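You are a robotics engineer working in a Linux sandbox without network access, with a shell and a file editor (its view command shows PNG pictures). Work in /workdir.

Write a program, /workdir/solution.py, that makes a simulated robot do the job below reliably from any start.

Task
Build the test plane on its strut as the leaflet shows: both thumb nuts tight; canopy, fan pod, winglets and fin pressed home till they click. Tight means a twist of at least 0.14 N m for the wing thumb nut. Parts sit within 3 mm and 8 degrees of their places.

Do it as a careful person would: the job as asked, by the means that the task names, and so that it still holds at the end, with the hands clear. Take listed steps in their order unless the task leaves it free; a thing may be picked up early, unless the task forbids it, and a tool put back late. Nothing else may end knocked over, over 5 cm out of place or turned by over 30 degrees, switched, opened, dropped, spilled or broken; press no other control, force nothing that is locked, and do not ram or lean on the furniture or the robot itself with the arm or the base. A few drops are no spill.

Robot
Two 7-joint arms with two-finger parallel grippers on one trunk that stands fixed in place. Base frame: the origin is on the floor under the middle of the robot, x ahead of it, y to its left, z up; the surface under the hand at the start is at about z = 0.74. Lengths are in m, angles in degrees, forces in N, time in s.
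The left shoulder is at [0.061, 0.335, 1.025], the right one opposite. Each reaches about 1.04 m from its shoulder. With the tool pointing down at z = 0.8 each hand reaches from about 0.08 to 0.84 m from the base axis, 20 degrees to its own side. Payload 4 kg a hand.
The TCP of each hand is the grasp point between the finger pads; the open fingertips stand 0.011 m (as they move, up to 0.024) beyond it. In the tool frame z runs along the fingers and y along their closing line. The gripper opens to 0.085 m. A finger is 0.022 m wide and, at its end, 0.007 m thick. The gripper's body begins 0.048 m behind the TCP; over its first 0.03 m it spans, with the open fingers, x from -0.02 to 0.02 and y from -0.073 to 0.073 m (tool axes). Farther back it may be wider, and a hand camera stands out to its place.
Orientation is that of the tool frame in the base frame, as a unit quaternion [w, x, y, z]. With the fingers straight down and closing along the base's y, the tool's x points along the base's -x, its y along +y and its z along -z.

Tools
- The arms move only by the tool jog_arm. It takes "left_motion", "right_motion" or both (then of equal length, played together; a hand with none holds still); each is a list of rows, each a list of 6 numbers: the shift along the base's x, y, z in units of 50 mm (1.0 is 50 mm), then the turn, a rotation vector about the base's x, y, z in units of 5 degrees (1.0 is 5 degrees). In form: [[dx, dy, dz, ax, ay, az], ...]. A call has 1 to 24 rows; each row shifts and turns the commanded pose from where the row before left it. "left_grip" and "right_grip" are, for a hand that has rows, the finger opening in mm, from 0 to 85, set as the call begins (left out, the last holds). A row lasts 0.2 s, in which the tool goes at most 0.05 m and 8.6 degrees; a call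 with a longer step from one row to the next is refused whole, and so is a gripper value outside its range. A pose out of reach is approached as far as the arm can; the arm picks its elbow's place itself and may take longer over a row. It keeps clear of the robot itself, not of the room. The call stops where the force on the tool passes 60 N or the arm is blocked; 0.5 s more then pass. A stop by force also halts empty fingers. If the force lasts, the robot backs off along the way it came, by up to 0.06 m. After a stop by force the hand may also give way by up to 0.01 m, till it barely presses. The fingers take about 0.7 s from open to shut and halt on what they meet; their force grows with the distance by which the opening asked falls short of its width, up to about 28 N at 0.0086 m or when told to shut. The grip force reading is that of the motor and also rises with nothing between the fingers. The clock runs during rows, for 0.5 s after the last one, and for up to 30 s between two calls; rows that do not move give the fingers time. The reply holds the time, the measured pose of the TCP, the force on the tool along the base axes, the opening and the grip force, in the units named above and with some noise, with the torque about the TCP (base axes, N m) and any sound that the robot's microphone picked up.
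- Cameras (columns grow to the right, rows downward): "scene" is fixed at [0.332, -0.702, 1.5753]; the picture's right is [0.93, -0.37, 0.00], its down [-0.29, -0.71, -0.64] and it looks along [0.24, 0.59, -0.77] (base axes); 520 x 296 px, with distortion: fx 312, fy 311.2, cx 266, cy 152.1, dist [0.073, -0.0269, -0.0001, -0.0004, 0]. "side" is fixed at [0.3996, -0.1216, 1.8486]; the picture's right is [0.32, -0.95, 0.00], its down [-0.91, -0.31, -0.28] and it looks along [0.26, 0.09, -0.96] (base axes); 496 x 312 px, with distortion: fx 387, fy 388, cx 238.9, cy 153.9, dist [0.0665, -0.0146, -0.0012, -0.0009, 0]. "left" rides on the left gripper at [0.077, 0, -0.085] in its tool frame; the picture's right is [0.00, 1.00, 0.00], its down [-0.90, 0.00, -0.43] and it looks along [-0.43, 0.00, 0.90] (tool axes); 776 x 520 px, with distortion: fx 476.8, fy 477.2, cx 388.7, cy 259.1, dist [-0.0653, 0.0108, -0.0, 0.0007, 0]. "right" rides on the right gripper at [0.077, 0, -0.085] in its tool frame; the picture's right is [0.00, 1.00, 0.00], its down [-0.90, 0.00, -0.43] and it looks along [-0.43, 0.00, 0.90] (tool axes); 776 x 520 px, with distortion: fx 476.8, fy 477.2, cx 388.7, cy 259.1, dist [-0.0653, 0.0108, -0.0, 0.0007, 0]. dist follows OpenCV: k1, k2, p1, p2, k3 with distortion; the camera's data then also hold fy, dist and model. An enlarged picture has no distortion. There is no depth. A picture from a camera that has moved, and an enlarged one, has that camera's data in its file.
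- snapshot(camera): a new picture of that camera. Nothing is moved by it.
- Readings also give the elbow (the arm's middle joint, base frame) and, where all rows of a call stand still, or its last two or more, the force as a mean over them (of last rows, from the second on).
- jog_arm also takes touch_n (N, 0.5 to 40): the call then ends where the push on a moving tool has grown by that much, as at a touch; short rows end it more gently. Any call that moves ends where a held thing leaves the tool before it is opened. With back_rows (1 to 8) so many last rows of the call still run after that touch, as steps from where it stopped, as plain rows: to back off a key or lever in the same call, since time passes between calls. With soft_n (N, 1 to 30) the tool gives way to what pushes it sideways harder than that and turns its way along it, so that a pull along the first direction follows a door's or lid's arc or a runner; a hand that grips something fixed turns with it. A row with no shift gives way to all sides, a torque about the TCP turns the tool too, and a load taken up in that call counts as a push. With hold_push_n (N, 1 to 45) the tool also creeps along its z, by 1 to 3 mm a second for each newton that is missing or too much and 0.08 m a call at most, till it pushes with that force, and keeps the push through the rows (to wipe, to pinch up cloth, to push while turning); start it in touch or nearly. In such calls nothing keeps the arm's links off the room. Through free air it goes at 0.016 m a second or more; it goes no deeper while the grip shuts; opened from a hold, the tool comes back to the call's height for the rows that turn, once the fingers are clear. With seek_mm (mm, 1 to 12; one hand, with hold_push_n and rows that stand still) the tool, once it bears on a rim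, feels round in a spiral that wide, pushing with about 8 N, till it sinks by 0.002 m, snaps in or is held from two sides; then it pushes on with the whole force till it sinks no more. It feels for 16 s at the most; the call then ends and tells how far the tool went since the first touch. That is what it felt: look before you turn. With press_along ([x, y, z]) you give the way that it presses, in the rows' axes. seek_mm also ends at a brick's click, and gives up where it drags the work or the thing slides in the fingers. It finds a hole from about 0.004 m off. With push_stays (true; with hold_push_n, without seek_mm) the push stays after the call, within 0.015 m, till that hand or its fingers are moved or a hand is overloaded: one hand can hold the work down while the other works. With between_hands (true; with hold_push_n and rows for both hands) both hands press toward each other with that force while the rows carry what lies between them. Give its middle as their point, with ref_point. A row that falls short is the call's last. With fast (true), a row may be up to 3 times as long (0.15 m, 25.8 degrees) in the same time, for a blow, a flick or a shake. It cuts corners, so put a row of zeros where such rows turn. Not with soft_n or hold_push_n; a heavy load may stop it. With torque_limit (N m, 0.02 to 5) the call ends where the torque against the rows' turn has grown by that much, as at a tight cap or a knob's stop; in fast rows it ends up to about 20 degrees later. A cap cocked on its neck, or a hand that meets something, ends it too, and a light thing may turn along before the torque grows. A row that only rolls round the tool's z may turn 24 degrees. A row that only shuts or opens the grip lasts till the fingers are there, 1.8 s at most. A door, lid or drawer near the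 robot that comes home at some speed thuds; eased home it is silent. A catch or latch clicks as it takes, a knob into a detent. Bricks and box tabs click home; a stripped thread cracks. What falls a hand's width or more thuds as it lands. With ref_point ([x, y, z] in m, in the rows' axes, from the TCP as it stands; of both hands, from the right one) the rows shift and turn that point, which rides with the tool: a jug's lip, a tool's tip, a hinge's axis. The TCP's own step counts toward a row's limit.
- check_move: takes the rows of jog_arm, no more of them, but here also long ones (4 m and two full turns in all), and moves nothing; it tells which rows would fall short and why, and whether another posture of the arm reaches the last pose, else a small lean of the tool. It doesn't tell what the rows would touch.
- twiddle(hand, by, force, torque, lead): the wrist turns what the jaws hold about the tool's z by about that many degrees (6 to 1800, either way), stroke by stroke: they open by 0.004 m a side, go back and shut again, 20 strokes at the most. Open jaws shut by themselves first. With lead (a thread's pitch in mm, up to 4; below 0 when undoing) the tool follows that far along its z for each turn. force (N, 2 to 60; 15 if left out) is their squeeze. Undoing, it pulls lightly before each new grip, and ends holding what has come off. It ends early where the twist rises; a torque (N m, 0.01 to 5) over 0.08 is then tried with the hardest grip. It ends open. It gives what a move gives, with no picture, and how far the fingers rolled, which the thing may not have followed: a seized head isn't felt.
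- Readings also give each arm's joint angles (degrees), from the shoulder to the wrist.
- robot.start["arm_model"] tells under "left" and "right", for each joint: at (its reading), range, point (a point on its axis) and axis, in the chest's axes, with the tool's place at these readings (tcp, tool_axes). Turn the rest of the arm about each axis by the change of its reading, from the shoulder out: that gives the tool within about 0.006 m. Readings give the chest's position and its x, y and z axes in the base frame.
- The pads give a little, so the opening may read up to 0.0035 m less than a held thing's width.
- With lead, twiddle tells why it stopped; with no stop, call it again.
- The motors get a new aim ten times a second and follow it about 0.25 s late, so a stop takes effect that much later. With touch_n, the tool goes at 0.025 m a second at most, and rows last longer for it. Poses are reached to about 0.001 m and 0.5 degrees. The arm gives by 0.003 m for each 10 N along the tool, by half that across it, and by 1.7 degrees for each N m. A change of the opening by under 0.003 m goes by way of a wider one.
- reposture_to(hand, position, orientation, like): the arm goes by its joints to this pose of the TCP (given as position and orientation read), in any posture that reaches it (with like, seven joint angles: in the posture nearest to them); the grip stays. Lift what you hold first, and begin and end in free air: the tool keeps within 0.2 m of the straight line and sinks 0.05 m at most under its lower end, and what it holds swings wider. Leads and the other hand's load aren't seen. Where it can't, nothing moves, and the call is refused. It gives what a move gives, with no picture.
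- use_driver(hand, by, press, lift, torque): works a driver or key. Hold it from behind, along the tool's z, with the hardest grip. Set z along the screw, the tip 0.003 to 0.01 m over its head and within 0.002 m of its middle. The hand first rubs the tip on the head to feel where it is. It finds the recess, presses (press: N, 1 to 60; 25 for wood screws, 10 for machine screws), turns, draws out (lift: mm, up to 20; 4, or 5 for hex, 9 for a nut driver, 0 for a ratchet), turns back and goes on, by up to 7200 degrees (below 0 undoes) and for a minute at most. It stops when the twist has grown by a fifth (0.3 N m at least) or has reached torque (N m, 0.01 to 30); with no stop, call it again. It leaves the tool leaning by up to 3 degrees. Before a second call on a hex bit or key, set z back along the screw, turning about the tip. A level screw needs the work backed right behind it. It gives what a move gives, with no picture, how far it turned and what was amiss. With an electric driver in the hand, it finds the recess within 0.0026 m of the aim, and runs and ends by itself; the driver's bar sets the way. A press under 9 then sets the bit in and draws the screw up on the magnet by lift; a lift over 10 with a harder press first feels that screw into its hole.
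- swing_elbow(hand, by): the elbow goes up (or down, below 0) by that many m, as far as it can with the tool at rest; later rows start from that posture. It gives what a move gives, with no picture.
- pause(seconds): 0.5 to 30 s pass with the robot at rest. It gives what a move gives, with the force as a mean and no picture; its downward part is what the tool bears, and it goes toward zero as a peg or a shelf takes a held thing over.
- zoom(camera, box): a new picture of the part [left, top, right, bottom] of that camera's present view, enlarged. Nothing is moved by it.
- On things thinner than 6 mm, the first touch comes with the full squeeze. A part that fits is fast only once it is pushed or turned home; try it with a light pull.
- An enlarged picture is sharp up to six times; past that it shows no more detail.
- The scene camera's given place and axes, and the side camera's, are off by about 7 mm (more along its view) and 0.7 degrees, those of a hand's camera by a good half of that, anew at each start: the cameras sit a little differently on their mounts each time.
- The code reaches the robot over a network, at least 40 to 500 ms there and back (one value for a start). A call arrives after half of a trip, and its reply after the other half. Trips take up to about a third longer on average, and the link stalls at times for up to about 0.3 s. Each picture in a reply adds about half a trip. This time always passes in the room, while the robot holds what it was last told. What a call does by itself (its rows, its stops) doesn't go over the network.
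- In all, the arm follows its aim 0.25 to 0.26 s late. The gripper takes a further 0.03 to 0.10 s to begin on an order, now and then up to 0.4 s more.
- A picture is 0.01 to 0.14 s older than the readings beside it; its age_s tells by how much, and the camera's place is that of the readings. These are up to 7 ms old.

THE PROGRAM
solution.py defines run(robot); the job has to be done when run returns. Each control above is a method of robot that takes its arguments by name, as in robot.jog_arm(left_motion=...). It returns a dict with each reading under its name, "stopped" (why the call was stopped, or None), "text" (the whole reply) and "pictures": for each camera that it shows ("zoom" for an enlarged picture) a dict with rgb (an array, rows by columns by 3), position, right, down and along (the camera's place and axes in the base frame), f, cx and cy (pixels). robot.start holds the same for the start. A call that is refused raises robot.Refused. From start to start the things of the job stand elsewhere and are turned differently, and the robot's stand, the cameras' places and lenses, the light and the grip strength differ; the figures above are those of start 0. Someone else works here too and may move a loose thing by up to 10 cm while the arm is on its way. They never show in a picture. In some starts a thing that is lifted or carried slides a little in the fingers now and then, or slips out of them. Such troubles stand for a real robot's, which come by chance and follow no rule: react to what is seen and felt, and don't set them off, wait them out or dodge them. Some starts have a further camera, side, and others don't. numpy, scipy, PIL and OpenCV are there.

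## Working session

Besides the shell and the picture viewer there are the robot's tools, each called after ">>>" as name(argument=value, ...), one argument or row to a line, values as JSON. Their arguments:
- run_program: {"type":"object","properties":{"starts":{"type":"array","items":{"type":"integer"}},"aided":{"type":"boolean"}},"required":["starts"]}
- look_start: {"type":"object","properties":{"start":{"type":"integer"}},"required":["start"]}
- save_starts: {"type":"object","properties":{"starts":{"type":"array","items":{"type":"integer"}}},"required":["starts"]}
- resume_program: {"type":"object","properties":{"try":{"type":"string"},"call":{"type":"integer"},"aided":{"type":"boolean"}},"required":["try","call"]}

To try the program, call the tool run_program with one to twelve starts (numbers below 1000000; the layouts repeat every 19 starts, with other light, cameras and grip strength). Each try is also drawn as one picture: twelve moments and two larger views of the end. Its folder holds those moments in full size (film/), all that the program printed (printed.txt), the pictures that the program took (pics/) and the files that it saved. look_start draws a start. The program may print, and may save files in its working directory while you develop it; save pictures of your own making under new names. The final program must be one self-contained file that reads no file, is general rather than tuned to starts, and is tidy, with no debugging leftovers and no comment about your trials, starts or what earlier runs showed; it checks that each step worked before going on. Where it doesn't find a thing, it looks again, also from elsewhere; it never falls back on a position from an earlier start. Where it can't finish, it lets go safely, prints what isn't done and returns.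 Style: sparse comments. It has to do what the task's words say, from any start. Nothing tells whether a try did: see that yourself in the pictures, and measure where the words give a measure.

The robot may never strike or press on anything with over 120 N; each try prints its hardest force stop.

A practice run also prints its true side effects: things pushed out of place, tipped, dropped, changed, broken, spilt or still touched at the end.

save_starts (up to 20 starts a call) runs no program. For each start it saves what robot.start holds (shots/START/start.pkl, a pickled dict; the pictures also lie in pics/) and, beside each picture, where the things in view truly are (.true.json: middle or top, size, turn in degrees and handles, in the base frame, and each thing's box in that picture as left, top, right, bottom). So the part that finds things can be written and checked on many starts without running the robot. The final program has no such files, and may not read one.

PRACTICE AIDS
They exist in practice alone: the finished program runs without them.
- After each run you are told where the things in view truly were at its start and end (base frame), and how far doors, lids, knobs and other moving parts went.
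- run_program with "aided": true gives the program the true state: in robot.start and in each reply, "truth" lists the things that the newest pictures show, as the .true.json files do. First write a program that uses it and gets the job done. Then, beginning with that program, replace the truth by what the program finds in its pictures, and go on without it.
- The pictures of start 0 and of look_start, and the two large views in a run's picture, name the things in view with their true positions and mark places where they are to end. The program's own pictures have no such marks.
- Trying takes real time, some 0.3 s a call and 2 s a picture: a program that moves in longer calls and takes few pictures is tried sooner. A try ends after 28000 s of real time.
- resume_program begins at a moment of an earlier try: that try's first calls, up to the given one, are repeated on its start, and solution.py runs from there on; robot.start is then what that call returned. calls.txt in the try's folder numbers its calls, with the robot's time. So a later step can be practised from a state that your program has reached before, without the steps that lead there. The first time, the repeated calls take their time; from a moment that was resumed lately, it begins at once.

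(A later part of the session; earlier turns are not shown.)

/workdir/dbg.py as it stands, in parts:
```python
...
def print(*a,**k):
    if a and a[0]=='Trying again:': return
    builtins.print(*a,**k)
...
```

View /workdir/pics/m.png

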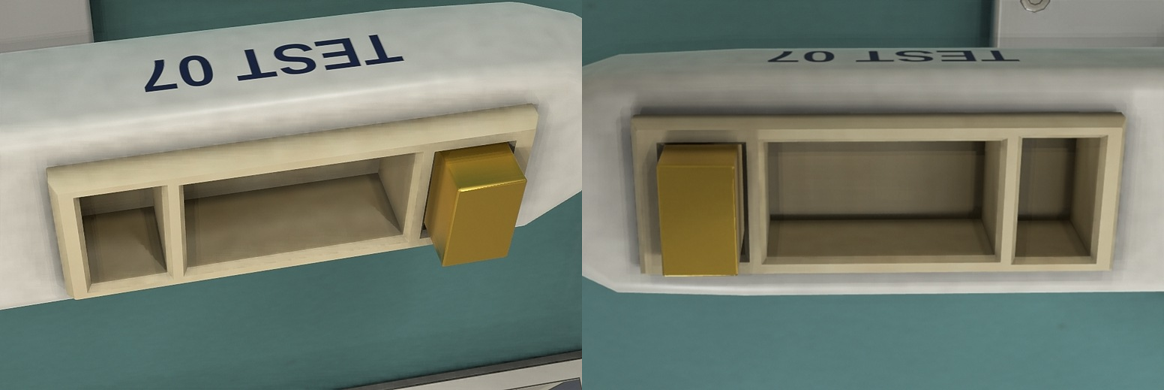

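```bash
cd /workdir && cat src/e_scene.py
```

```text
# ------------------------------------------------------------------- scene

ON_TABLE = np.array([5e-3, 5e-3, 2e-4, 1e-5, 1e-5, 0.15])
IN_RACK = np.array([1e-3, 1e-3, 2e-4, 0.01, 0.01, 0.01])
ANY_WAY = np.array([5e-3, 5e-3, 8e-3, 0.2, 0.2, 0.1])
FALLEN = np.repeat([5e-3, 0.2], 3)
PROPPED = {"wing", "tailplane"}
ROUND, PLATES = {"thumb nut", "aerial"}, {"winglet", "fin"}
TWO_ENDED = {"servo", "canopy", "wing", "tailplane", "fan pod"}
RACK_SLOTS = [(kind, pose([0, y * MM, z * MM]))
              for kind, y, z in (("fin", 0, 4.8), ("winglet", -44.5, 11), ("winglet", -88, 11), ("aerial", -130, 8))]
RACK_DEPTH, KIT_RADIUS = 14 * MM, 0.62


class Part:
    """`T` is None while it is lost or in a hand; `views` show it where it is; `depth` is how far it is in a slot."""

    def __init__(self, kind):
        self.kind, self.shape = kind, SHAPES[kind]
        self.mounted = self.fell = self.missed = self.balked = False
        self.hold, self.doubts = None, 0
        self.lose(None)

    @property
    def centre(self):
        return apply(self.T, self.shape.middle)

    @property
    def on_edge(self):
        return self.kind in PROPPED and abs(self.T[2, 2]) < 0.7

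    @property
    def stances(self):
        if self.kind in ROUND:
            return {round(up[2], 1): np.r_[norm(up[:2]), 0, up[2]] for up in self.shape.stances}.values()
        return self.shape.stances

    def lose(self, near):
        self.T, self.views, self.last_seen, self.depth = None, [], near, 0.0
        self.studied = self.sought = False


@functools.cache
def twins(kind):
    """The turns about its length after which a part has the same outline."""
    step = {"nose weight": 90, "battery": 180, "receiver": 180, "tailplane": 180}.get(kind, 360)
    return [turned(pose(), turn(EX, a), SHAPES[kind].middle) for a in range(0, 360, step)]


def turning(kind, A, B):
    """By how much the part's outline differs in attitude between two poses."""
    return angle(A[:3, 2], B[:3, 2]) if kind in ROUND else min(apart(A, B @ twin)[1] for twin in twins(kind))


def shown_share(view, shape, T, others):
    points = apply(T, shape.skin[::len(shape.skin) // 40 + 1])
    return 1 - view.hidden(points, others).mean()


def best_views(views, shape, T, others, most=4):
    merits = [shown_share(v, shape, T, others) ** 2 * np.sqrt(v.f[0] / norm(T[:3, 3] - v.T[:3, 3])) for v in views]
    return [views[i] for i in np.argsort(merits)[::-1][:most] if merits[i] > 2]


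def sweep(view, free, shape, colours, point):
    """The upright pose that agrees best with a patch of colour, after its score."""
    guesses = [onto_blob(view, free, shape, shape.resting(EZ, yaw, point), colours, point)
               for yaw in np.arange(0, 360, 6 if shape.radius > 0.1 else 15)]
    return max(((likeness([(view, free)], shape, T)[0], T) for T in guesses), key=lambda guess: guess[0])


def attitudes(step):
    """Turns that cover all ways of lying."""
    tilts = np.arange(0, 181, 30)
    return [turn(EZ, yaw) @ turn(EX, tilt) @ turn(EZ, spin) for tilt in tilts for yaw in range(0, 360, step)
            for spin in np.linspace(0, 360, [1, 8, 12, 12, 12, 8, 1][tilt // 30], endpoint=False)]


def pod_rolled(T, views, others):
    """The fan pod rolled about its tube to where its foot accounts for the most edges."""
    shape = SHAPES["fan pod"]
    starts = [T @ turned(pose(), turn(EX, a), 31 * MM * EZ) for a in range(10, 360, 10)]
    starts = [T] + [start for start in starts if apply(start, shape.corners)[:, 2].min() > TABLE_Z - 3 * MM]
    fits = [fit_edges(views, shape, start, np.repeat([1e-3, 0.1], 3), [2, 1.5, 1, 0.7], others) for start in starts]
    best = max(fits, key=lambda fit: fit.count * (fit.score - 0.55))
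    return T if best is fits[0] else best.T


def find_fuselage(views):
    sights = [(view, view.uncovered([])) for view in views]
    level = TABLE_Z + DECK_HEIGHT
    trays = [point for sight in sights for area, point in blobs(*sight, ["wood"], level, False) if 2e-3 < area < 5e-3]
    guesses = [pose(point, turn(EZ, yaw)) @ pose(-TRAY_X * MM * EX) for point in trays for yaw in range(0, 360, 6)]
    scores = [likeness(sights, FUSELAGE, T, False)[0] for T in guesses]
    return guesses[np.argmax(scores)] if max(scores, default=0) > 0.55 else None


def calibrate(views, T):
    """Fits the fuselage and the mount of the camera that took the views."""
    mount, best = views[0].mount, None
    for shift in [0 * EX] + [s * 6 * MM * axis for axis in (EX, EY, EZ) for s in (1, -1)]:
        mount[:] = pose(shift)
        fit = fit_edges(views, FUSELAGE, T, [5e-3, 5e-3, 3e-4, 1e-5, 1e-5, 0.02],
                        [16, 13, 10, 8, 6, 5, 4, 3, 2, 1.5, 1, 1], mount_slack=np.repeat([4e-3, 8e-3], 3))
        if best is None or fit.score > best[0].score:
            best = fit, mount.copy()
        if fit.score > 0.53:
            break
    mount[:] = best[1]
    return best[0]


class Floor:
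    """Where bare mat was seen, and how high the unknown things beside it may be."""
    CELL, CORNER, SIZE = 4 * MM, np.array([0.1, -1.1]), (290, 600)

    def __init__(self, views, known):
        cells = np.moveaxis(np.indices(self.SIZE), 0, -1) * self.CELL + self.CORNER
        self.points = np.dstack([cells, np.full(self.SIZE, TABLE_Z)])
        self.bare, taken = np.zeros((2,) + self.SIZE, bool)
        for view in views:
            pixels = view.project(self.points)
            seen = view.inside(pixels) & (norm(self.points - view.T[:3, 3]) < 0.9)
            x, y = pixels[seen].round().astype(int).T
            mat = view.colours == CODE["mat"]
            light = view.tones(0.7)[..., 0]
            sure = mat & (light > np.median(light[mat]) - 0.35) if mat.any() else mat
            self.bare[seen] |= cv2.erode(sure.astype(np.uint8), np.ones((3, 3)))[y, x] > 0
            taken[seen] |= (view.uncovered(view.known + known) & ~mat)[y, x]
        taken = cv2.morphologyEx((taken & ~self.bare).astype(np.uint8), cv2.MORPH_OPEN, np.ones((2, 2))) > 0
        self.raise_over(taken)

    def raise_over(self, taken):
        # A wide thing may rise as steeply as the leaflet does; past the mat's ends there may be a wall.
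        depth = np.cumsum(taken, 0)
        depth -= np.maximum.accumulate(depth * self.bare, 0)
        wide = cv2.morphologyEx(taken.astype(np.uint8), cv2.MORPH_OPEN, np.ones((7, 7)))
        height = np.maximum(taken * 18 * MM, wide * np.sqrt(3) * self.CELL * (depth - 1.5))
        height *= np.cumsum(self.bare, 0) > 0
        height[:, self.bare.sum(0) < 10] = 1
        self.top = TABLE_Z + cv2.dilate(height, np.ones((3, 3)))

    def cell(self, points):
        index = np.clip(np.round((points[..., :2] - self.CORNER) / self.CELL), 0, np.array(self.SIZE) - 1).astype(int)
        return index[..., 0], index[..., 1]

    def on_mat(self, point):
        i, j = self.cell(point)
        return self.bare[i - 8:i + 9, j - 8:j + 9].any()

    def gap_under(self, points):
        return (points[:, 2] - self.top[self.cell(points)]).min()

    def room(self, things):
        """For each cell, the distance to the nearest that is not bare mat."""
        bare = (self.bare & (self.top <= TABLE_Z)).astype(np.uint8)
        for shape, T in things:
            for solid in shape.solids:
                corners = np.c_[self.cell(apply(T, solid.corners))[::-1]].astype(np.int32)
                cv2.fillConvexPoly(bare, cv2.convexHull(corners), 0)
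        return cv2.distanceTransform(bare, cv2.DIST_L2, 5) * self.CELL


class Scene:
    """What is known of the fuselage, the rack, the parts and the mat around them."""

    def __init__(self, plane, places, wide_views=()):
        self.plane, self.rack, self.places, self.filled = plane, None, places, {}
        kinds = ["wing", "tailplane", "canopy", "battery", "fan pod", "servo", "servo", "receiver", "nose weight",
                 "thumb nut", "thumb nut"] + [kind for kind, _ in RACK_SLOTS]
        self.parts = [Part(kind) for kind in kinds]
        self.wide_views, self.floor = wide_views, None

    def things(self, but=()):
        fixed = [(FUSELAGE, self.plane)] + [(RACK, self.rack)] * (self.rack is not None)
        return fixed + [(p.shape, p.T) for p in self.parts if p.T is not None and p not in but]

    def base(self, place):
        """The shape and pose of the thing that carries the place."""
        if place.base is None:
            return FUSELAGE, self.plane
        part = self.filled.get(place.base)
        return SHAPES[place.base.kind], self.seat(place.base) if part is None else part.T

    def seat(self, place):
        return self.base(place)[1] @ place.T

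    def planned(self, before=None):
        """The parts still to be mounted, in their places."""
        places = itertools.takewhile(lambda place: place is not before, self.places)
        return [(SHAPES[place.kind], self.seat(place)) for place in places if place not in self.filled]

    def settle(self, part, T, views, depth=0.0):
        part.T, part.views, part.depth = T, list(views), depth
        for view in self.wide_views:
            view.known.append((part.shape, T))

    def map_floor(self):
        self.floor = Floor(self.wide_views, self.things())

    def fill(self, place, part):
        part.mounted, self.filled[place] = True, part

    def catches(self):
        return sum(place.clicks for place in self.filled)

    def empty(self, place):
        if place in self.filled:
            self.filled.pop(place).mounted = False

    def find_rack(self, views):
        others = self.things()
        for view in views:
            free = view.uncovered(others)
            for area, point in blobs(view, free, ["dark", "red", "navy"], TABLE_Z + 17 * MM):
                if not 0.0095 < area < 0.02 or norm(point - self.plane[:3, 3]) > KIT_RADIUS:
                    continue
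                score, T = sweep(view, free, RACK, ["dark"], point)
                if score < 0.5:
                    continue
                seen = best_views(views, RACK, T, others)
                T = fit_edges(seen, RACK, T, ON_TABLE, [10, 6, 4], others).T
                fits = [fit_edges(seen, RACK, start @ pose(EY * along * MM), ON_TABLE, [5, 3, 2, 1.5], others)
                        for start in (T, RACK.end_for_end(T)) for along in range(-24, 25, 8)]
                sights = [(v, v.uncovered(others)) for v in seen]
                plates = [(SHAPES[kind], slot) for kind, slot in RACK_SLOTS if kind in PLATES]
                fit = max(fits, key=lambda fit: 2 * fit.score + sum(
                    likeness(sights, shape, fit.T @ slot, False)[0] for shape, slot in plates))
                if fit.score > 0.35:
                    self.rack = fit.T
                    return

    def find_racked(self, part, views):
        """Looks for the part in the slots of its kind that no other part fills."""
        others = self.things([part])
        for T in [self.rack @ slot for kind, slot in RACK_SLOTS if kind == part.kind and self.rack is not None]:
            seen = best_views(views, part.shape, T, others)
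            fit = fit_edges(seen, part.shape, T, IN_RACK, [2, 1.5, 1], others)
            covers = [thing for thing in others if thing[0] is not RACK]
            alike = likeness([(v, v.uncovered(covers)) for v in seen], part.shape, T, False)[0]
            vacant = all(norm(P[:3, 3] - T[:3, 3]) > 0.02 for shape, P in others if shape is part.shape)
            if alike > 0.55 and fit.score > 0.32 and vacant:
                return self.settle(part, T, views, RACK_DEPTH)

    def refit(self, part, T, views, reaches):
        others = self.things([part])
        if part.kind in PROPPED and not part.depth:
            fit = fit_edges(views, part.shape, T, ANY_WAY, reaches, others)
            if angle(fit.T[:3, 2], EZ) > 6 or fit.T[2, 3] > TABLE_Z + 5 * MM:
                return fit
            T, reaches = part.shape.landed(fit.T, EZ), reaches[-4:]
        slack = (IN_RACK if part.depth else ON_TABLE) * np.r_[[1] * 5, part.kind not in ROUND or T[2, 2] ** 2 < 0.9]
        return fit_edges(views, part.shape, T, slack, reaches, others)

    def either_end(self, part, T, views, reaches):
        """The fits from the pose and from its half turn, the better first."""
        fit = self.refit(part, T, views, reaches)
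        if part.kind not in TWO_ENDED or abs(fit.T[2, 2]) < 0.7:
            return fit, fit
        other = self.refit(part, part.shape.end_for_end(fit.T), views, reaches)
        return (fit, other) if fit.score >= other.score else (other, fit)

    def check(self, part, view):
        """Refines the part's pose from a close view; tells whether it is still there."""
        others = self.things([part])
        if shown_share(view, part.shape, part.T, others) < 0.3:
            return True
        earlier = best_views(part.views, part.shape, part.T, others, 2) if part.kind in PROPPED else []
        fit = self.refit(part, part.T, [view] + earlier, [3, 2, 1.5, 1, 0.7])
        free = view.uncovered([thing for thing in others if not (part.depth and thing[0] in (RACK, FUSELAGE))])
        alike, area = likeness([(view, free)], part.shape, fit.T, not part.depth)
        least = (0.35 if part.kind in PROPPED else 0.55) * 0.8 ** part.doubts
        if area > 60 * MM ** 2 and (alike < 0.5 or fit.score < least):
            part.doubts += 1
            return False
        self.settle(part, fit.T, part.views + [view], part.depth)
        return True

    def aligned(self, place, view, others, but=()):
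        """The pose of the place's base as this view shows it."""
        shape, T = self.base(place)
        mounted = [(p.shape, p.T) for p in self.parts if p.mounted and p not in but and p.shape is not shape]
        if place.base is None:
            return fit_edges([view], joined([(shape, T)] + mounted, T), T, [1e-3, 1e-3, 1e-4, 1e-5, 1e-5, 1e-3],
                             [2, 1.5, 1, 0.7], others).T
        return fit_edges([view], shape, T, [1e-3, 1e-3, 2e-4, 1e-5, 1e-5, 4e-3], [2.5, 1.5, 1, 0.7], others + mounted).T

    def in_place(self, part, place, view):
        """The part's pose in or just over its place, measured against the base; None if it is not to be seen there."""
        seen = self.aligned(place, view, [(part.shape, part.T)], [part]) @ inv(self.base(place)[1])
        others = [(shape, seen @ P) for shape, P in self.things([part])]
        slack = [6e-4, 6e-4, 1e-3, 0.02, 0.02, 0.01 * (part.kind not in ROUND)]
        fits = [fit_edges([view], part.shape, shifted(seen @ part.T, lift * MM * EZ), slack, [2, 1.5, 1, 0.7], others)
                for lift in (0, 3, 6, 9)]
        fit = max(fits, key=lambda fit: fit.score + 0.12 * (fit is fits[0]))
        alike = likeness([(view, view.uncovered([]))], part.shape, fit.T, False)[0]
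        return inv(seen) @ fit.T if 2 * fit.score + alike > 2.05 and fit.count > 15 else None

    def islands(self, part, free):
        """Patches of the part's colours with mat around them, in the views' free pixels; the likeliest first."""
        shape = part.shape
        found = [(abs(np.log(area / shape.size)), view, point) for view in free
                 for area, point in blobs(view, free[view], {s.colour for s in shape.solids}, TABLE_Z + 12 * MM)
                 if 0.25 < area / shape.size < 2.5 and norm(point - self.plane[:3, 3]) < KIT_RADIUS]
        return [island[1:] for island in sorted(found, key=lambda island: island[0])]

    def recognise(self, part, views):
        """Looks for the part, upright on the mat, among the patches of colour that nothing else accounts for."""
        shape, others = part.shape, self.things([part])
        colours = {s.colour for s in shape.solids}
        free = {view: view.uncovered(others) for view in views}
        best, tried = (0, None), []
        for view, point in self.islands(part, free):
            if sum(norm(point - p) < 0.02 for p in tried) > 1 or best[0] > 1.4:
                continue
            tried.append(point)
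            score, T = sweep(view, free[view], shape, colours, point)
            if score > 0.4:
                seen = best_views(views, shape, T, others)
                reaches = [12, 9, 6, 4, 3, 2, 1.5, 1] if part.kind in PROPPED else [4, 3, 2, 1.5, 1]
                fit = self.either_end(part, T, seen, reaches)[0]
                alike = likeness([(v, free[v]) for v in seen], shape, fit.T)[0]
                merit = alike + fit.score
                best = max(best, (merit if alike > 0.6 else min(merit, 1), fit.T), key=lambda rated: rated[0])
        if best[0] > 1:
            self.settle(part, best[1], views)
        elif best[0] > 0.7 and part.last_seen is None:
            part.last_seen = best[1][:3, 3]

    def sights(self, part, views, level):
        """The views with their pixels in which nothing else can hide the part at that level, or be taken for it."""
        kin = set().union(*(group for group in KIN if part.shape.colour in group))
        covers = [(piece, T) for shape, T in self.things([part]) for piece in shape.pieces
                  if piece.colour in kin or apply(T, piece.corners)[:, 2].max() > level]
        return [(view, view.uncovered(covers)) for view in views]

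    def rays(self, part, view):
        """The rays to the table through unexplained patches of the part's colour, with their relative sizes."""
        eye, shape = view.T[:3, 3], part.shape
        return [(eye, point - eye, area / shape.size) for level in (TABLE_Z, np.inf)
                for area, point in blobs(*self.sights(part, [view], level)[0], [shape.colour], TABLE_Z, False)
                if 0.12 < area / shape.size < 5]

    def sightings(self, part, rays, earlier):
        """Points where the rays meet earlier ones, or mat that used to be bare, the likeliest first."""
        shape, found, points = part.shape, [], []
        for (a, u, size_a), (b, v, size_b) in itertools.product(rays, earlier):
            if norm(a - b) > 0.04 and angle(u, v) > 12:
                s, t = np.linalg.lstsq(np.c_[u, -v], b - a, rcond=None)[0]
                point, miss = (a + s * u + b + t * v) / 2, norm(a + s * u - b - t * v) / (0.3 * shape.radius + 2 * MM)
                if miss < 1 and TABLE_Z - 5 * MM < point[2] < 0.89 and self.floor.on_mat(point):
                    found.append((miss + np.abs(np.log([size_a * s * s, size_b * t * t])).sum(), point))
        for eye, way, size in rays:
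            point = eye + way * (1 + 8 * MM / way[2])
            if self.floor.bare[self.floor.cell(point)] and size > 0.25:
                found.append((2 + 2 * abs(np.log(size)), point))
        for _, point in sorted(found, key=lambda pair: pair[0]):
            if all(norm(point - other) > 0.6 * shape.radius for other in points):
                points.append(point)
        return points

    def guesses(self, part, point, views):
        """The poses at the point that agree best with the views, after their scores: lying, and in any attitude."""
        shape, step = part.shape, 10 if part.shape.radius > 0.06 else 20
        centre = np.vstack([piece.skin for piece in shape.pieces if piece.colour == shape.colour]).mean(0)
        sights = self.sights(part, [view.coarse(point, shape.radius / 25) for view in views], point[2])
        play = 4 * MM + 0.3 * shape.radius
        lying = [shape.resting(up, yaw, point) for up in part.stances for yaw in range(0, 360, step // 2)]
        lying = [shifted(T, (point - apply(T, centre)) * [1, 1, 0]) for T in lying]
        lying = [T for T in lying if abs(apply(T, centre)[2] - point[2]) < play + 2 * MM]
        loose = [pose(point - R @ centre, R) for R in attitudes(step)]
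        depths = [TABLE_Z - apply(T, shape.corners)[:, 2].min() for T in loose]
        loose = [shifted(T, EZ * max(depth, 0)) for T, depth in zip(loose, depths) if depth < play]
        found = [], []
        for poses, best in zip((lying, loose), found):
            rated = [(likeness(sights, shape, T, False)[0], T) for T in poses]
            for score, T in sorted(rated, key=lambda guess: -guess[0])[:150]:
                if len(best) < 12 and all(turning(part.kind, T, other) > 25 for _, other in best):
                    best.append((score, T))
        return found

    def identify(self, part, point, views):
        """Settles how the part lies near the point from two close views, if a pose fits them."""
        shape, others, fits = part.shape, self.things([part]), []
        seen = self.sightings(part, *(self.rays(part, view) for view in views))
        point = next((other for other in seen if norm(other - point) < 0.025 + shape.radius / 2), point)
        sights = self.sights(part, [view.coarse(point, shape.radius / 50) for view in views], point[2])
        reaches = [max(shape.radius / MM * share, 2) for share in (0.25, 0.2, 0.14, 0.1, 0.06, 0.03)] + [1.5, 1, 0.7]
        props = np.vstack([apply(T, other.skin) for other, T in others])

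        def attempt(T, lying, least=0.45):
            if likeness(sights, shape, T, False)[0] > least:
                fit = fit_edges(views, shape, T, ON_TABLE if lying else FALLEN, reaches, others)
                if max(shown_share(view, shape, fit.T, others) for view in views) < 0.3:
                    return
                sunk = max(TABLE_Z - 1.5 * MM - apply(fit.T, shape.corners)[:, 2].min(), 0)
                propped = part.kind == "fan pod" or shape.distance(apply(inv(fit.T), props)) < 4 * MM
                merit = fit.score + likeness(sights, shape, fit.T, False)[0] - 50 * sunk
                fits.append((merit - (0 if lying else 0.06 if propped else 0.2), fit))

        def best():
            return max(fits, key=lambda rated: rated[0])

        for guesses, lying in zip(self.guesses(part, point, views), (True, False)):
            for _, T in guesses:
                attempt(T, lying, 0.2)
        merit = 0
        while fits and best()[0] > max(merit + 0.04, 0.7):
            merit, fit = best()
            nudges = [turn(axis, degrees) for degrees in (20, -20) for axis in np.eye(3)]
            for R in [*Rotation.create_group("O").as_matrix(), *nudges]:
                attempt(fit.T @ turned(pose(), R, shape.middle), False)
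            T = best()[1].T
            for up in [max(shape.stances, key=lambda up: up @ T[2, :3]), *part.stances]:
                attempt(shape.landed(T, up), True)
        if merit > (1.15 if part.sought else 1.35) and best()[1].score > 0.55:
            T = max((best()[1].T @ twin for twin in twins(part.kind)), key=lambda T: T[2, 2])
            if part.kind in ROUND:
                T = T @ pose(R=turn(EZ, heading(T[2, :3])))
            self.settle(part, pod_rolled(T, views, others) if part.kind == "fan pod" else T, views)
```

```bash
cd /workdir && sed -n '/^# Log ratios/,/^class View/p' src/c_vision.py; sed -n '/def colours/,/def uncovered/p' src/c_vision.py; sed -n '/^def likeness/,/^def [a-k,m-z]/p' src/c_vision.py; grep -n '"battery"\|"nose weight"\|"receiver"' src/b_shapes.py; sed -n '/^LABELS/,/^$/p' src/b_shapes.py; cat dev.py | head -70
```

```text
# Log ratios red/green and green/blue against the mat, with their spreads.
COLOURS = {"mat": (0, 0, 0.07, 0.06), "white": (0.33, 0.02, 0.06, 0.05), "dark": (0.3, -0.03, 0.07, 0.06),
           "wood": (0.4, 0.21, 0.05, 0.06), "navy": (0.12, -0.3, 0.14, 0.08), "green": (-0.33, 0.32, 0.17, 0.09),
           "red": (1.35, 0.09, 0.3, 0.09), "orange": (0.98, 0.62, 0.14, 0.16), "yellow": (0.45, 0.85, 0.13, 0.24)}
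CODE = {name: i for i, name in enumerate(COLOURS)}
ALIKE = np.eye(len(COLOURS))
ALIKE[CODE["navy"], CODE["dark"]] = ALIKE[CODE["white"], CODE["dark"]] = ALIKE[CODE["wood"], CODE["white"]] = 0.4
# Glare makes yellow look as pale as wood.
ALIKE[CODE["yellow"], CODE["wood"]] = 0.7
KIN = [{"dark", "navy"}, {"red", "orange"}, {"orange", "yellow"}, {"yellow", "wood"}, {"green"}, {"white", "wood"}]
BLANK = 255
Edges = collections.namedtuple("Edges", "at pixels normal offset strength scale")
Fit = collections.namedtuple("Fit", "T score count")


class View:
    def colours(self):
        logs = np.log(cv2.GaussianBlur(self.rgb.astype(np.float32), (0, 0), 0.6) + 8)
        teal = (logs[..., 1] - logs[..., 0] > 0.15) & (np.abs(logs[..., 1] - logs[..., 2]) < 0.22)
        logs -= np.median(logs[teal], axis=0) if teal.mean() > 0.02 else np.log([85, 120, 118])
        a, b = logs[..., 0] - logs[..., 1], logs[..., 1] - logs[..., 2]
        codes = np.argmin([((a - a0) / sa) ** 2 + ((b - b0) / sb) ** 2 + 2 * np.log(sa * sb)
                           for a0, b0, sa, sb in COLOURS.values()], axis=0).astype(np.uint8)
        light = logs.mean(2)
        plain = (codes == CODE["white"]) | (codes == CODE["dark"]) | ((codes == CODE["mat"]) & (light < -1.15))
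        codes[plain] = np.where(light > 0, CODE["white"], CODE["dark"])[plain]
        return codes

    def paint(self, shape, T, canvas, origin=0):
        """Draws the shape's solids in their colour codes, the nearer over the farther."""
        eye = apply(inv(T), self.T[:3, 3])
        pixels = (8 * (self.project(apply(T, shape.corners)) - origin)).astype(np.int32)
        pieces = zip(shape.solids, np.split(pixels, np.cumsum([len(s.corners) for s in shape.solids])))
        for solid, corners in sorted(pieces, key=lambda piece: -norm(piece[0].corners.mean(0) - eye)):
            cv2.fillConvexPoly(canvas, cv2.convexHull(corners), CODE[solid.colour], shift=3)
        return canvas

    def uncovered(self, others):
def likeness(sights, shape, T, on_mat=True):
    """How well the colours in (view, free pixels) pairs agree with the shape, 0 to 1, and the area seen of it."""
    odd = np.full(len(COLOURS), 0.5 * on_mat)
    odd[[CODE[s.colour] for s in shape.solids]], odd[CODE["mat"]] = on_mat, 0
    right, area, spilt = np.zeros(len(COLOURS)), np.zeros(len(COLOURS)), 0
    for view, free in sights:
        drawn, colours, free, _, border = view.patch(shape, T, free)
        inner = (drawn != BLANK) & free
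        if inner.any():
            around = cv2.blur((drawn != BLANK).astype(np.float32), (2 * border - 1,) * 2) > 0.001
            pixel = (norm(T[:3, 3] - view.T[:3, 3]) / view.f[0]) ** 2
            right += np.bincount(drawn[inner], ALIKE[drawn[inner], colours[inner]], len(COLOURS)) * pixel
            area += np.bincount(drawn[inner], None, len(COLOURS)) * pixel
            spilt += odd[colours[around & free & ~inner]].sum() * pixel
    worst = np.min((right + 15 * MM ** 2) / (0.4 * area + 15 * MM ** 2), initial=1) if on_mat else 1
    return worst * right.sum() / (area.sum() + spilt + 20 * MM ** 2), area.sum()


def blobs(view, free, colours, height, on_mat=True):
82:    "nose weight": brick(7, 11, 22, 0.3, "yellow"),
83:    "battery": brick(22, 11.5, 29.5, 1.5, "yellow"),
84:    "receiver": brick(7, 12, 29.6, 1.2, "green"),
102:LABELS = {"battery": Shape([box(1, 1, 1, edges=False)], [(ring(x, 0, 29.5, 1.55, 12), EZ) for x in (17.2, -17.2)]),
103:          "receiver": Shape([box(1, 1, 1, edges=False)], [(oblong(0, 0, 29.6, 2.5, 1.3), EZ)], 0.5)}
LABELS = {"battery": Shape([box(1, 1, 1, edges=False)], [(ring(x, 0, 29.5, 1.55, 12), EZ) for x in (17.2, -17.2)]),
          "receiver": Shape([box(1, 1, 1, edges=False)], [(oblong(0, 0, 29.6, 2.5, 1.3), EZ)], 0.5)}

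import os; os.environ['OMP_NUM_THREADS']=os.environ['OPENBLAS_NUM_THREADS']='1'
import glob,pickle,sys,time
from PIL import Image, ImageDraw
def load(upto='z'):
    g={}
    src=''.join(open(f).read() for f in sorted(glob.glob('/workdir/src/*.py')) if f.split('/')[-1][0]<=upto)
    (not os.path.exists('/workdir/_all.py') or open('/workdir/_all.py').read()!=src) and open('/workdir/_all.py','w').write(src)
load()
from _all import *
def pk(f): return pickle.load(open(f,'rb'))
def overlay(view,items,crop=True,size=600,others=(),gain=1.3):
    pts=[]
    for shape,T in items:
        s=shape.seen_edges(apply(inv(T),view.T[:3,3])); X=apply(T,shape.at[s]); X=X[~view.hidden(X,others)]
        pts.append(view.project(X))
    pts=np.vstack(pts)
    if crop and len(pts): lo=np.maximum(pts.min(0)-12,0).astype(int); hi=np.minimum(pts.max(0)+12,view.size).astype(int)
    else: lo=np.zeros(2,int); hi=view.size
    sc=size/max(hi-lo)
    im=Image.fromarray(np.clip(view.rgb[lo[1]:hi[1],lo[0]:hi[0]]*float(gain),0,255).astype(np.uint8)).resize(tuple(((hi-lo)*sc).astype(int)),Image.BICUBIC)
    d=ImageDraw.Draw(im)
    for p in (pts-lo+0.5)*sc-0.5: d.rectangle([p[0]-0.5,p[1]-0.5,p[0]+0.5,p[1]+0.5],fill=(255,0,255))
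    return im
def stack(ims,out='/workdir/pics/m.png',cols=3):
    W=max(i.width for i in ims); rows=[ims[i:i+cols] for i in range(0,len(ims),cols)]
    im=Image.new('RGB',(max(sum(i.width for i in r) for r in rows),sum(max(i.height for i in r) for r in rows))); y=0
    for r in rows:
        x=0
        for i in r: im.paste(i,(x,y)); x+=i.width
        y+=max(i.height for i in r)
    im.save(out)
def desc(T): return f"{np.round(T[:3,3]*1000,2)} ypr {np.round(Rotation.from_matrix(T[:3,:3]).as_euler('ZYX',degrees=True),2)}"
def rect(view,T,ra,rb,res=0.1,grid=5,gain=1.3):
    """picture rectified on the xy plane of pose T (mm)"""
    A=np.arange(ra[0],ra[1],res); B=np.arange(rb[1],rb[0],-res)
    X=np.stack(np.broadcast_arrays(A[None,:],B[:,None],0.),-1)*MM
    uv=view.project(apply(T,X)).astype(np.float32)
    im=Image.fromarray(np.clip(cv2.remap(view.rgb,uv[...,0],uv[...,1],cv2.INTER_CUBIC)*gain,0,255).astype(np.uint8))
    d=ImageDraw.Draw(im)
    for g in np.arange(np.ceil(ra[0]/grid),ra[1]/grid)*grid:
        x=(g-ra[0])/res; d.text((x-3,0),f'{g:.0f}',fill=(255,255,0))
        for h in np.arange(np.ceil(rb[0]/grid),rb[1]/grid)*grid:
            y=(rb[1]-h)/res; d.line([x-2,y,x+2,y],fill=(255,0,255)); d.line([x,y-2,x,y+2],fill=(255,0,255))
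    for h in np.arange(np.ceil(rb[0]/grid),rb[1]/grid)*grid: d.text((0,(rb[1]-h)/res-5),f'{h:.0f}',fill=(255,255,0))
    return im
def fit_dims(build,P,groups,reach=1.0,free=None,prior=1.5):
    """one Gauss-Newton step on the dimensions P; groups: (views,T)"""
    from scipy.spatial import cKDTree
    shape=build(**P); keys=[k for k in P if free is None or k in free]
    D=[]
    for k in keys:
        s2=build(**{**P,k:P[k]+0.02})
        key=lambda s:np.c_[s.at*1000,3*np.abs(s.along),2*(s.n1+s.n2)]
        j=cKDTree(key(s2)).query(key(shape))[1]
        d=(s2.at[j]-shape.at); d-=s2.along[j]*(d*s2.along[j]).sum(1)[:,None]; d/=0.02
        d[norm(d)>3*MM]=0; D.append(d)
    rows=[]; n=len(keys); ng=len(groups)
    for gi,(views,T,slack) in enumerate(groups):
        for v in views:
            e=find_edges(v,shape,T,reach*MM)
            if e is None: continue
            J=np.stack([((v.project(e["at"]+1e-4*a)-e["pixels"])*e["normal"]).sum(1) for a in np.eye(3)],1)/1e-4/e['scale']
            A=np.zeros((len(J),n+6*ng))
            A[:,:n]=np.stack([((d[e['seen']]@T[:3,:3].T)*J).sum(1) for d in D],1)*prior
            A[:,n+6*gi:n+6*gi+6]=np.c_[J,np.cross(e['at']-T[:3,3],J)]*slack
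            rows.append(np.c_[A,e['offset']/e['scale'],e['strength']])
    rows=np.vstack(rows); A,r,s=rows[:,:-2],rows[:,-2],rows[:,-1]; step=np.zeros(A.shape[1])
    for width in np.array([.8,.5,.35,.3,.3])*reach*MM:
        w=s/(1+((r-A@step)/width)**2)**2/(0.5*MM)**2
        step=np.linalg.solve(A.T@(A*w[:,None])+np.eye(len(step)),A.T@(w*r))
```

```bash
cd /workdir && grep -h -B1 "REFUSED repo" runs/04[1-57]_*/log.txt | sed 's/np.float64//g' | cut -c1-520 | head -40
```

```text
#218 t537 jog_ r motion=8 -> [ 447.3 -245.8  969.1] tilt25 F [-0.8, 0.2, 0.1] w31.9 J [ 11. -93.]
!! REFUSED reposture_to {'like': [-23.747399295527373, 26.086305281415, 0.0, 137.6492718573091, 91.50090304636171, -64.31965333624126, -17.99402277616298], 'hand': 'right', 'position': [0.4508286905187012, -0.19733302316996154, 0.97], 'orientation': [(-0.26864980417341194), (0.7303984174084459), (0.42169572290644286), (0.46531511027177885)]} it found no way there; nothing moved
!! REFUSED reposture_to {'like': [-23.747399295527373, 26.086305281415, 0.0, 137.6492718573091, -88.49909695363829, 64.31965333624126, 162.00597722383702], 'hand': 'right', 'position': [0.4508286905187012, -0.19733302316996154, 0.97], 'orientation': [(-0.26864980417341194), (0.7303984174084459), (0.42169572290644286), (0.46531511027177885)]} it found no way there; nothing moved
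--
#233 t565 jog_ r motion=8 -> [ 450.9 -248.9  967.1] tilt25 F [-1.0, 0.4, -0.1] w31.9 J [  6. -92.]
!! REFUSED reposture_to {'like': [-20.579506370843553, 36.763264980053485, 0.0, 109.34663746095262, 120.51578533135068, -80.02711805939823, -32.007298216055716], 'hand': 'right', 'position': [0.46057175209317847, -0.19994366854629958, 0.97], 'orientation': [(-0.3799281965909152), (0.5963678105290182), (0.5963678105290181), (0.3799281965909152)]} it found no way there; nothing moved
!! REFUSED reposture_to {'like': [-20.579506370843553, 36.763264980053485, 0.0, 109.34663746095262, -59.484214668649315, 80.02711805939822, 147.9927017839443], 'hand': 'right', 'position': [0.46057175209317847, -0.19994366854629958, 0.97], 'orientation': [(-0.3799281965909152), (0.5963678105290182), (0.5963678105290181), (0.3799281965909152)]} it found no way there; nothing moved
--
#222 t537 jog_ r motion=8 -> [ 494.1 -555.4  970.3] tilt25 F [0.2, 0.8, -1.9] w44.3 J [ -7. -28.]
!! REFUSED reposture_to {'like': [-15.496348557511284, 28.40833872959954, 0.0, 130.94605434090266, 113.2709196189044, -71.93471684110314, -20.939811785778915], 'hand': 'right', 'position': [0.35946760078352247, -0.13276898076302307, 0.97], 'orientation': [(-0.3799281965909152), (0.5963678105290182), (0.5963678105290181), (0.3799281965909152)]} it found no way there; nothing moved
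--
#378 t903 jog_ r motion=8 -> [407.  -83.1 970.3] tilt25 F [-1.1, -0.2, 0.1] w32.0 J [ -1. -46.]
!! REFUSED reposture_to {'like': [-1.1486058718176233, 42.12288474362983, 0.0, 96.57329173486512, 129.13425234828875, -89.53879538225556, -34.39600705262637], 'hand': 'right', 'position': [0.4092106623369175, -0.09703054200389345, 0.97], 'orientation': [(-0.46531511027177885), (0.4216957229064428), (0.7303984174084459), (0.26864980417341183)]} it found no way there; nothing moved
!! REFUSED reposture_to {'like': [-1.1486058718176233, 42.12288474362983, 0.0, 96.57329173486512, -50.865747651711246, 89.53879538225556, 145.60399294737363], 'hand': 'right', 'position': [0.4092106623369175, -0.09703054200389345, 0.97], 'orientation': [(-0.46531511027177885), (0.4216957229064428), (0.7303984174084459), (0.26864980417341183)]} it found no way there; nothing moved
--
#393 t927 jog_ r motion=8 -> [405.3 -84.5 971.3] tilt25 F [-1.0, -0.3, 0.2] w31.7 J [ -1. -45.]
!! REFUSED reposture_to {'like': [-8.371132632204594, 30.546251256544355, 0.0, 125.12569215479776, 108.17265935127372, -70.68663437743902, -25.586663210408545], 'hand': 'right', 'position': [0.3994676007835225, -0.09964118730587612, 0.97], 'orientation': [(-0.3799281965909152), (0.5963678105290182), (0.5963678105290181), (0.3799281965909152)]} it found no way there; nothing moved
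!! REFUSED reposture_to {'like': [-8.371132632204594, 30.546251256544355, 0.0, 125.12569215479776, -71.82734064872628, 70.68663437743902, 154.41333678959143], 'hand': 'right', 'position': [0.3994676007835225, -0.09964118730587612, 0.97], 'orientation': [(-0.3799281965909152), (0.5963678105290182), (0.5963678105290181), (0.3799281965909152)]} it found no way there; nothing moved
--
#408 t951 jog_ r motion=8 -> [405.2 -84.6 970.2] tilt25 F [-0.4, -0.4, 0.2] w32.0 J [ -1. -46.]
!! REFUSED reposture_to {'like': [-27.332225729490283, 29.387592841418368, 0.0, 128.23904140312496, 97.66597211816364, -65.99215602258089, -24.597225397598777], 'hand': 'right', 'position': [0.48972453939976945, -0.237030541710065, 0.97], 'orientation': [(-0.26864980417341194), (0.7303984174084459), (0.42169572290644286), (0.46531511027177885)]} it found no way there; nothing moved
!! REFUSED reposture_to {'like': [-27.332225729490283, 29.387592841418368, 0.0, 128.23904140312496, -82.33402788183636, 65.9921560225809, 155.40277460240122], 'hand': 'right', 'position': [0.48972453939976945, -0.237030541710065, 0.97], 'orientation': [(-0.26864980417341194), (0.7303984174084459), (0.42169572290644286), (0.46531511027177885)]} it found no way there; nothing moved
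--
#460 t1040 jog_ l motion=8 -> [498.2   8.6 971.5] tilt2 F [0.8, 0.5, -0.1] w40.1 J [-14.  88.]
!! REFUSED reposture_to {'like': [-20.737891748934352, 27.2394873336898, 0.0, 134.23953167873708, 89.73925535757701, -63.444400005151834, -20.51707219249903], 'hand': 'left', 'position': [0.4742745338758153, 0.19079049778146068, 0.97], 'orientation': [(0.26864980417341183), (0.7303984174084459), (-0.42169572290644286), (0.4653151102717789)]} it found no way there; nothing moved
--
#477 t1080 jog_ l motion=8 -> [498.3   7.1 968.6] tilt2 F [1.3, 0.1, -0.2] w40.0 J [-3. 93.] hardest press of base, trunk or arm so far: 119 N stops so far: 1
!! REFUSED reposture_to {'like': [14.334943418795545, 34.05296273610928, -0.0, 116.0717787866408, 91.03986185167389, -61.43011408084257, -33.33386674743102], 'hand': 'left', 'position': [0.4405650303688313, -0.04755076368248802, 0.97], 'orientation': [(-0.37992819659091515), (-0.596367810529018), (0.5963678105290181), (-0.37992819659091515)]} it found no way there; nothing moved
--
#186 t390 jog_ r motion=8 -> [405.5 -87.7 970.4] tilt25 F [-0.3, -0.4, 0.2] w31.9 J [ -1. -65.]
!! REFUSED reposture_to {'like': [-1.1486058715735707, 42.122884743515776, 0.0, 96.57329173513433, 129.1342523481053, -89.53879538203269, -34.39600705260767], 'hand': 'right', 'position': [0.4093361872245, -0.09698004128460833, 0.97], 'orientation': [(-0.46531511027177885), (0.4216957229064428), (0.7303984174084459), (0.26864980417341183)]} it found no way there; nothing moved
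!! REFUSED reposture_to {'like': [-1.1486058715735707, 42.122884743515776, 0.0, 96.57329173513433, -50.86574765189471, 89.53879538203267, 145.60399294739233], 'hand': 'right', 'position': [0.4093361872245, -0.09698004128460833, 0.97], 'orientation': [(-0.46531511027177885), (0.4216957229064428), (0.7303984174084459), (0.26864980417341183)]} it found no way there; nothing moved
--
#201 t414 jog_ r motion=8 -> [405.9 -90.3 969.3] tilt25 F [-0.5, -0.6, -1.0] w31.9 J [  1. -64.]
!! REFUSED reposture_to {'like': [-8.371132638203338, 30.546251256907166, 0.0, 125.12569215383581, 108.17265935666917, -70.68663437997387, -25.58666321019504], 'hand': 'right', 'position': [0.3995931256723243, -0.09959068662505689, 0.97], 'orientation': [(-0.3799281965909152), (0.5963678105290182), (0.5963678105290181), (0.3799281965909152)]} it found no way there; nothing moved
--
#217 t438 jog_ r motion=8 -> [403.9 -88.6 971.5] tilt25 F [0.0, -0.6, -0.8] w32.0 J [  1. -64.]
!! REFUSED reposture_to {'like': [-27.332225732532894, 29.38759284136512, 0.0, 128.23904140327014, 97.66597212086783, -65.9921560237164, -24.597225397329936], 'hand': 'right', 'position': [0.4898500642798979, -0.2369800410079144, 0.97], 'orientation': [(-0.26864980417341194), (0.7303984174084459), (0.42169572290644286), (0.46531511027177885)]} it found no way there; nothing moved
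--
#445 t982 jog_ r motion=8 -> [456.7 -95.1 968.7] tilt8 F [-0.1, -0.7, -0.9] w40.0 J [ -5. -82.]
```

```bash
cd /workdir && cat > solution.py <<'E'
import numpy as np, time
def run(robot):
    s=robot.start; p0=s['right_position']; q0=s['right_orientation']; j0=s['right_joint angles']
    print(p0,j0,s['right_grip_width'])
    T=[([-1.1,42.1,0,96.6,129.1,-89.5,-34.4],[0.4093,-0.097,0.97],[-0.46531511,0.42169572,0.73039842,0.2686498]),
       ([-8.4,30.5,0,125.1,108.2,-70.7,-25.6],[0.3996,-0.0996,0.97],[-0.3799282,0.59636781,0.59636781,0.3799282]),
       ([-27.3,29.4,0,128.2,97.7,-66,-24.6],[0.4899,-0.237,0.97],[-0.2686498,0.73039842,0.42169572,0.46531511])]
    for like,p,q in T:
        for dz in (0,0.05,0.1,0.15,0.2):
            try:
                r=robot.reposture_to(hand='right',position=[p[0],p[1],p[2]+dz],orientation=q,like=like)
                print('ok',dz,r['right_joint angles'],r['right_grip_width'],r['t'])
                r=robot.jog_arm(right_motion=[[0,0,-dz/0.25,0,0,0]]*5)
                print('   down',r['right_joint angles'],r['stopped'])
                for up in (0,0.05,0.1,0.15):
                    try:
                        r=robot.reposture_to(hand='right',position=[p0[0],p0[1],p0[2]+up],orientation=q0,like=j0); print('   back',up,r['right_joint angles'])
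                        robot.jog_arm(right_motion=[[0,0,-up/0.25,0,0,0]]*5); break
                    except robot.Refused as e: print('   back refused',up)
                break
            except robot.Refused as e: print('refused',dz)
E
sed -n 183,189p runs/047_start118/calls.txt
```

```text
183 385.3 s jog_arm
184 386.3 s jog_arm
185 387.8 s jog_arm
186 390.3 s jog_arm
187 391.4 s jog_arm
188 392.4 s reposture_to
189 394.7 s jog_arm
```

>>> resume_program(
  try="047_start118",
  call=186,
  aided=true,
)

```text
start 118: the program ran to its end; ended at 405 s after 16 calls; force stops 0; side effects: pl servo0 is still touched; picture: runs/048_start118/film.png
truly, at the start (base frame, m): nose weight middle [0.446, -0.179, 0.751], turned 57.0 degrees; flight battery middle [0.49, -0.522, 0.755], turned 28.0 degrees; receiver middle [0.7, -0.283, 0.755], turned -97.0 degrees; tail servo middle [0.817, -0.436, 0.755], turned 69.0 degrees; tail servo middle [0.483, -0.239, 0.755], turned 88.0 degrees; main wing middle [0.625, 0.155, 0.766], turned -90.0 degrees; tailplane middle [0.674, 0.285, 0.742], turned -89.0 degrees; aerial middle [0.715, -0.385, 0.776], turned -90.0 degrees; canopy middle [0.44, 0.038, 0.752], turned -39.0 degrees; fan pod middle [0.523, -0.055, 0.763], turned -112.0 degrees; tail fin middle [0.585, -0.387, 0.779], turned -90.0 degrees; wing thumb nut middle [0.537, -0.124, 0.746], turned -143.0 degrees; wing thumb nut middle [0.714, -0.005, 0.746], turned 172.0 degrees; winglet middle [0.63, -0.388, 0.77], turned -90.0 degrees; winglet middle [0.673, -0.388, 0.77], turned -90.0 degrees
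truly, at the end (base frame, m): nose weight middle [0.625, 0.017, 0.824], turned 90.0 degrees; flight battery middle [0.625, -0.017, 0.821], turned 90.0 degrees; receiver middle [0.625, -0.052, 0.821], turned 90.0 degrees; tail servo middle [0.5, -0.22, 0.96], turned -30.0 degrees; tail servo middle [0.625, -0.166, 0.82], turned -90.0 degrees; main wing middle [0.625, 0.155, 0.766], turned -90.0 degrees; tailplane middle [0.674, 0.285, 0.742], turned -89.0 degrees; aerial middle [0.715, -0.385, 0.776], turned -90.0 degrees; canopy middle [0.44, 0.038, 0.752], turned -39.0 degrees; fan pod middle [0.585, -0.085, 0.759], turned -90.0 degrees; tail fin middle [0.585, -0.387, 0.779], turned -90.0 degrees; wing thumb nut middle [0.537, -0.124, 0.746], turned -143.0 degrees; wing thumb nut middle [0.714, -0.005, 0.746], turned 172.0 degrees; winglet middle [0.63, -0.388, 0.77], turned -90.0 degrees; winglet middle [0.673, -0.388, 0.77], turned -90.0 degrees; leaflet middle [0.879, -0.14, 0.873], turned -91.0 degrees
[0.4056, -0.0876, 0.9704] [16.7, 22.7, -0.7, 98.5, -26.4, 67.1, -65.0] 0.0321
refused 0
refused 0.05
refused 0.1
refused 0.15
refused 0.2
refused 0
refused 0.05
refused 0.1
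refused 0.15
refused 0.2
ok 0 [-29.0, 29.5, -1.8, 128.2, 97.9, -65.2, -24.6] 0.0321 402.5
   down [-28.9, 29.5, -1.8, 128.2, 97.8, -65.2, -24.6] None
   back refused 0
   back refused 0.05
   back refused 0.1
   back refused 0.15
```

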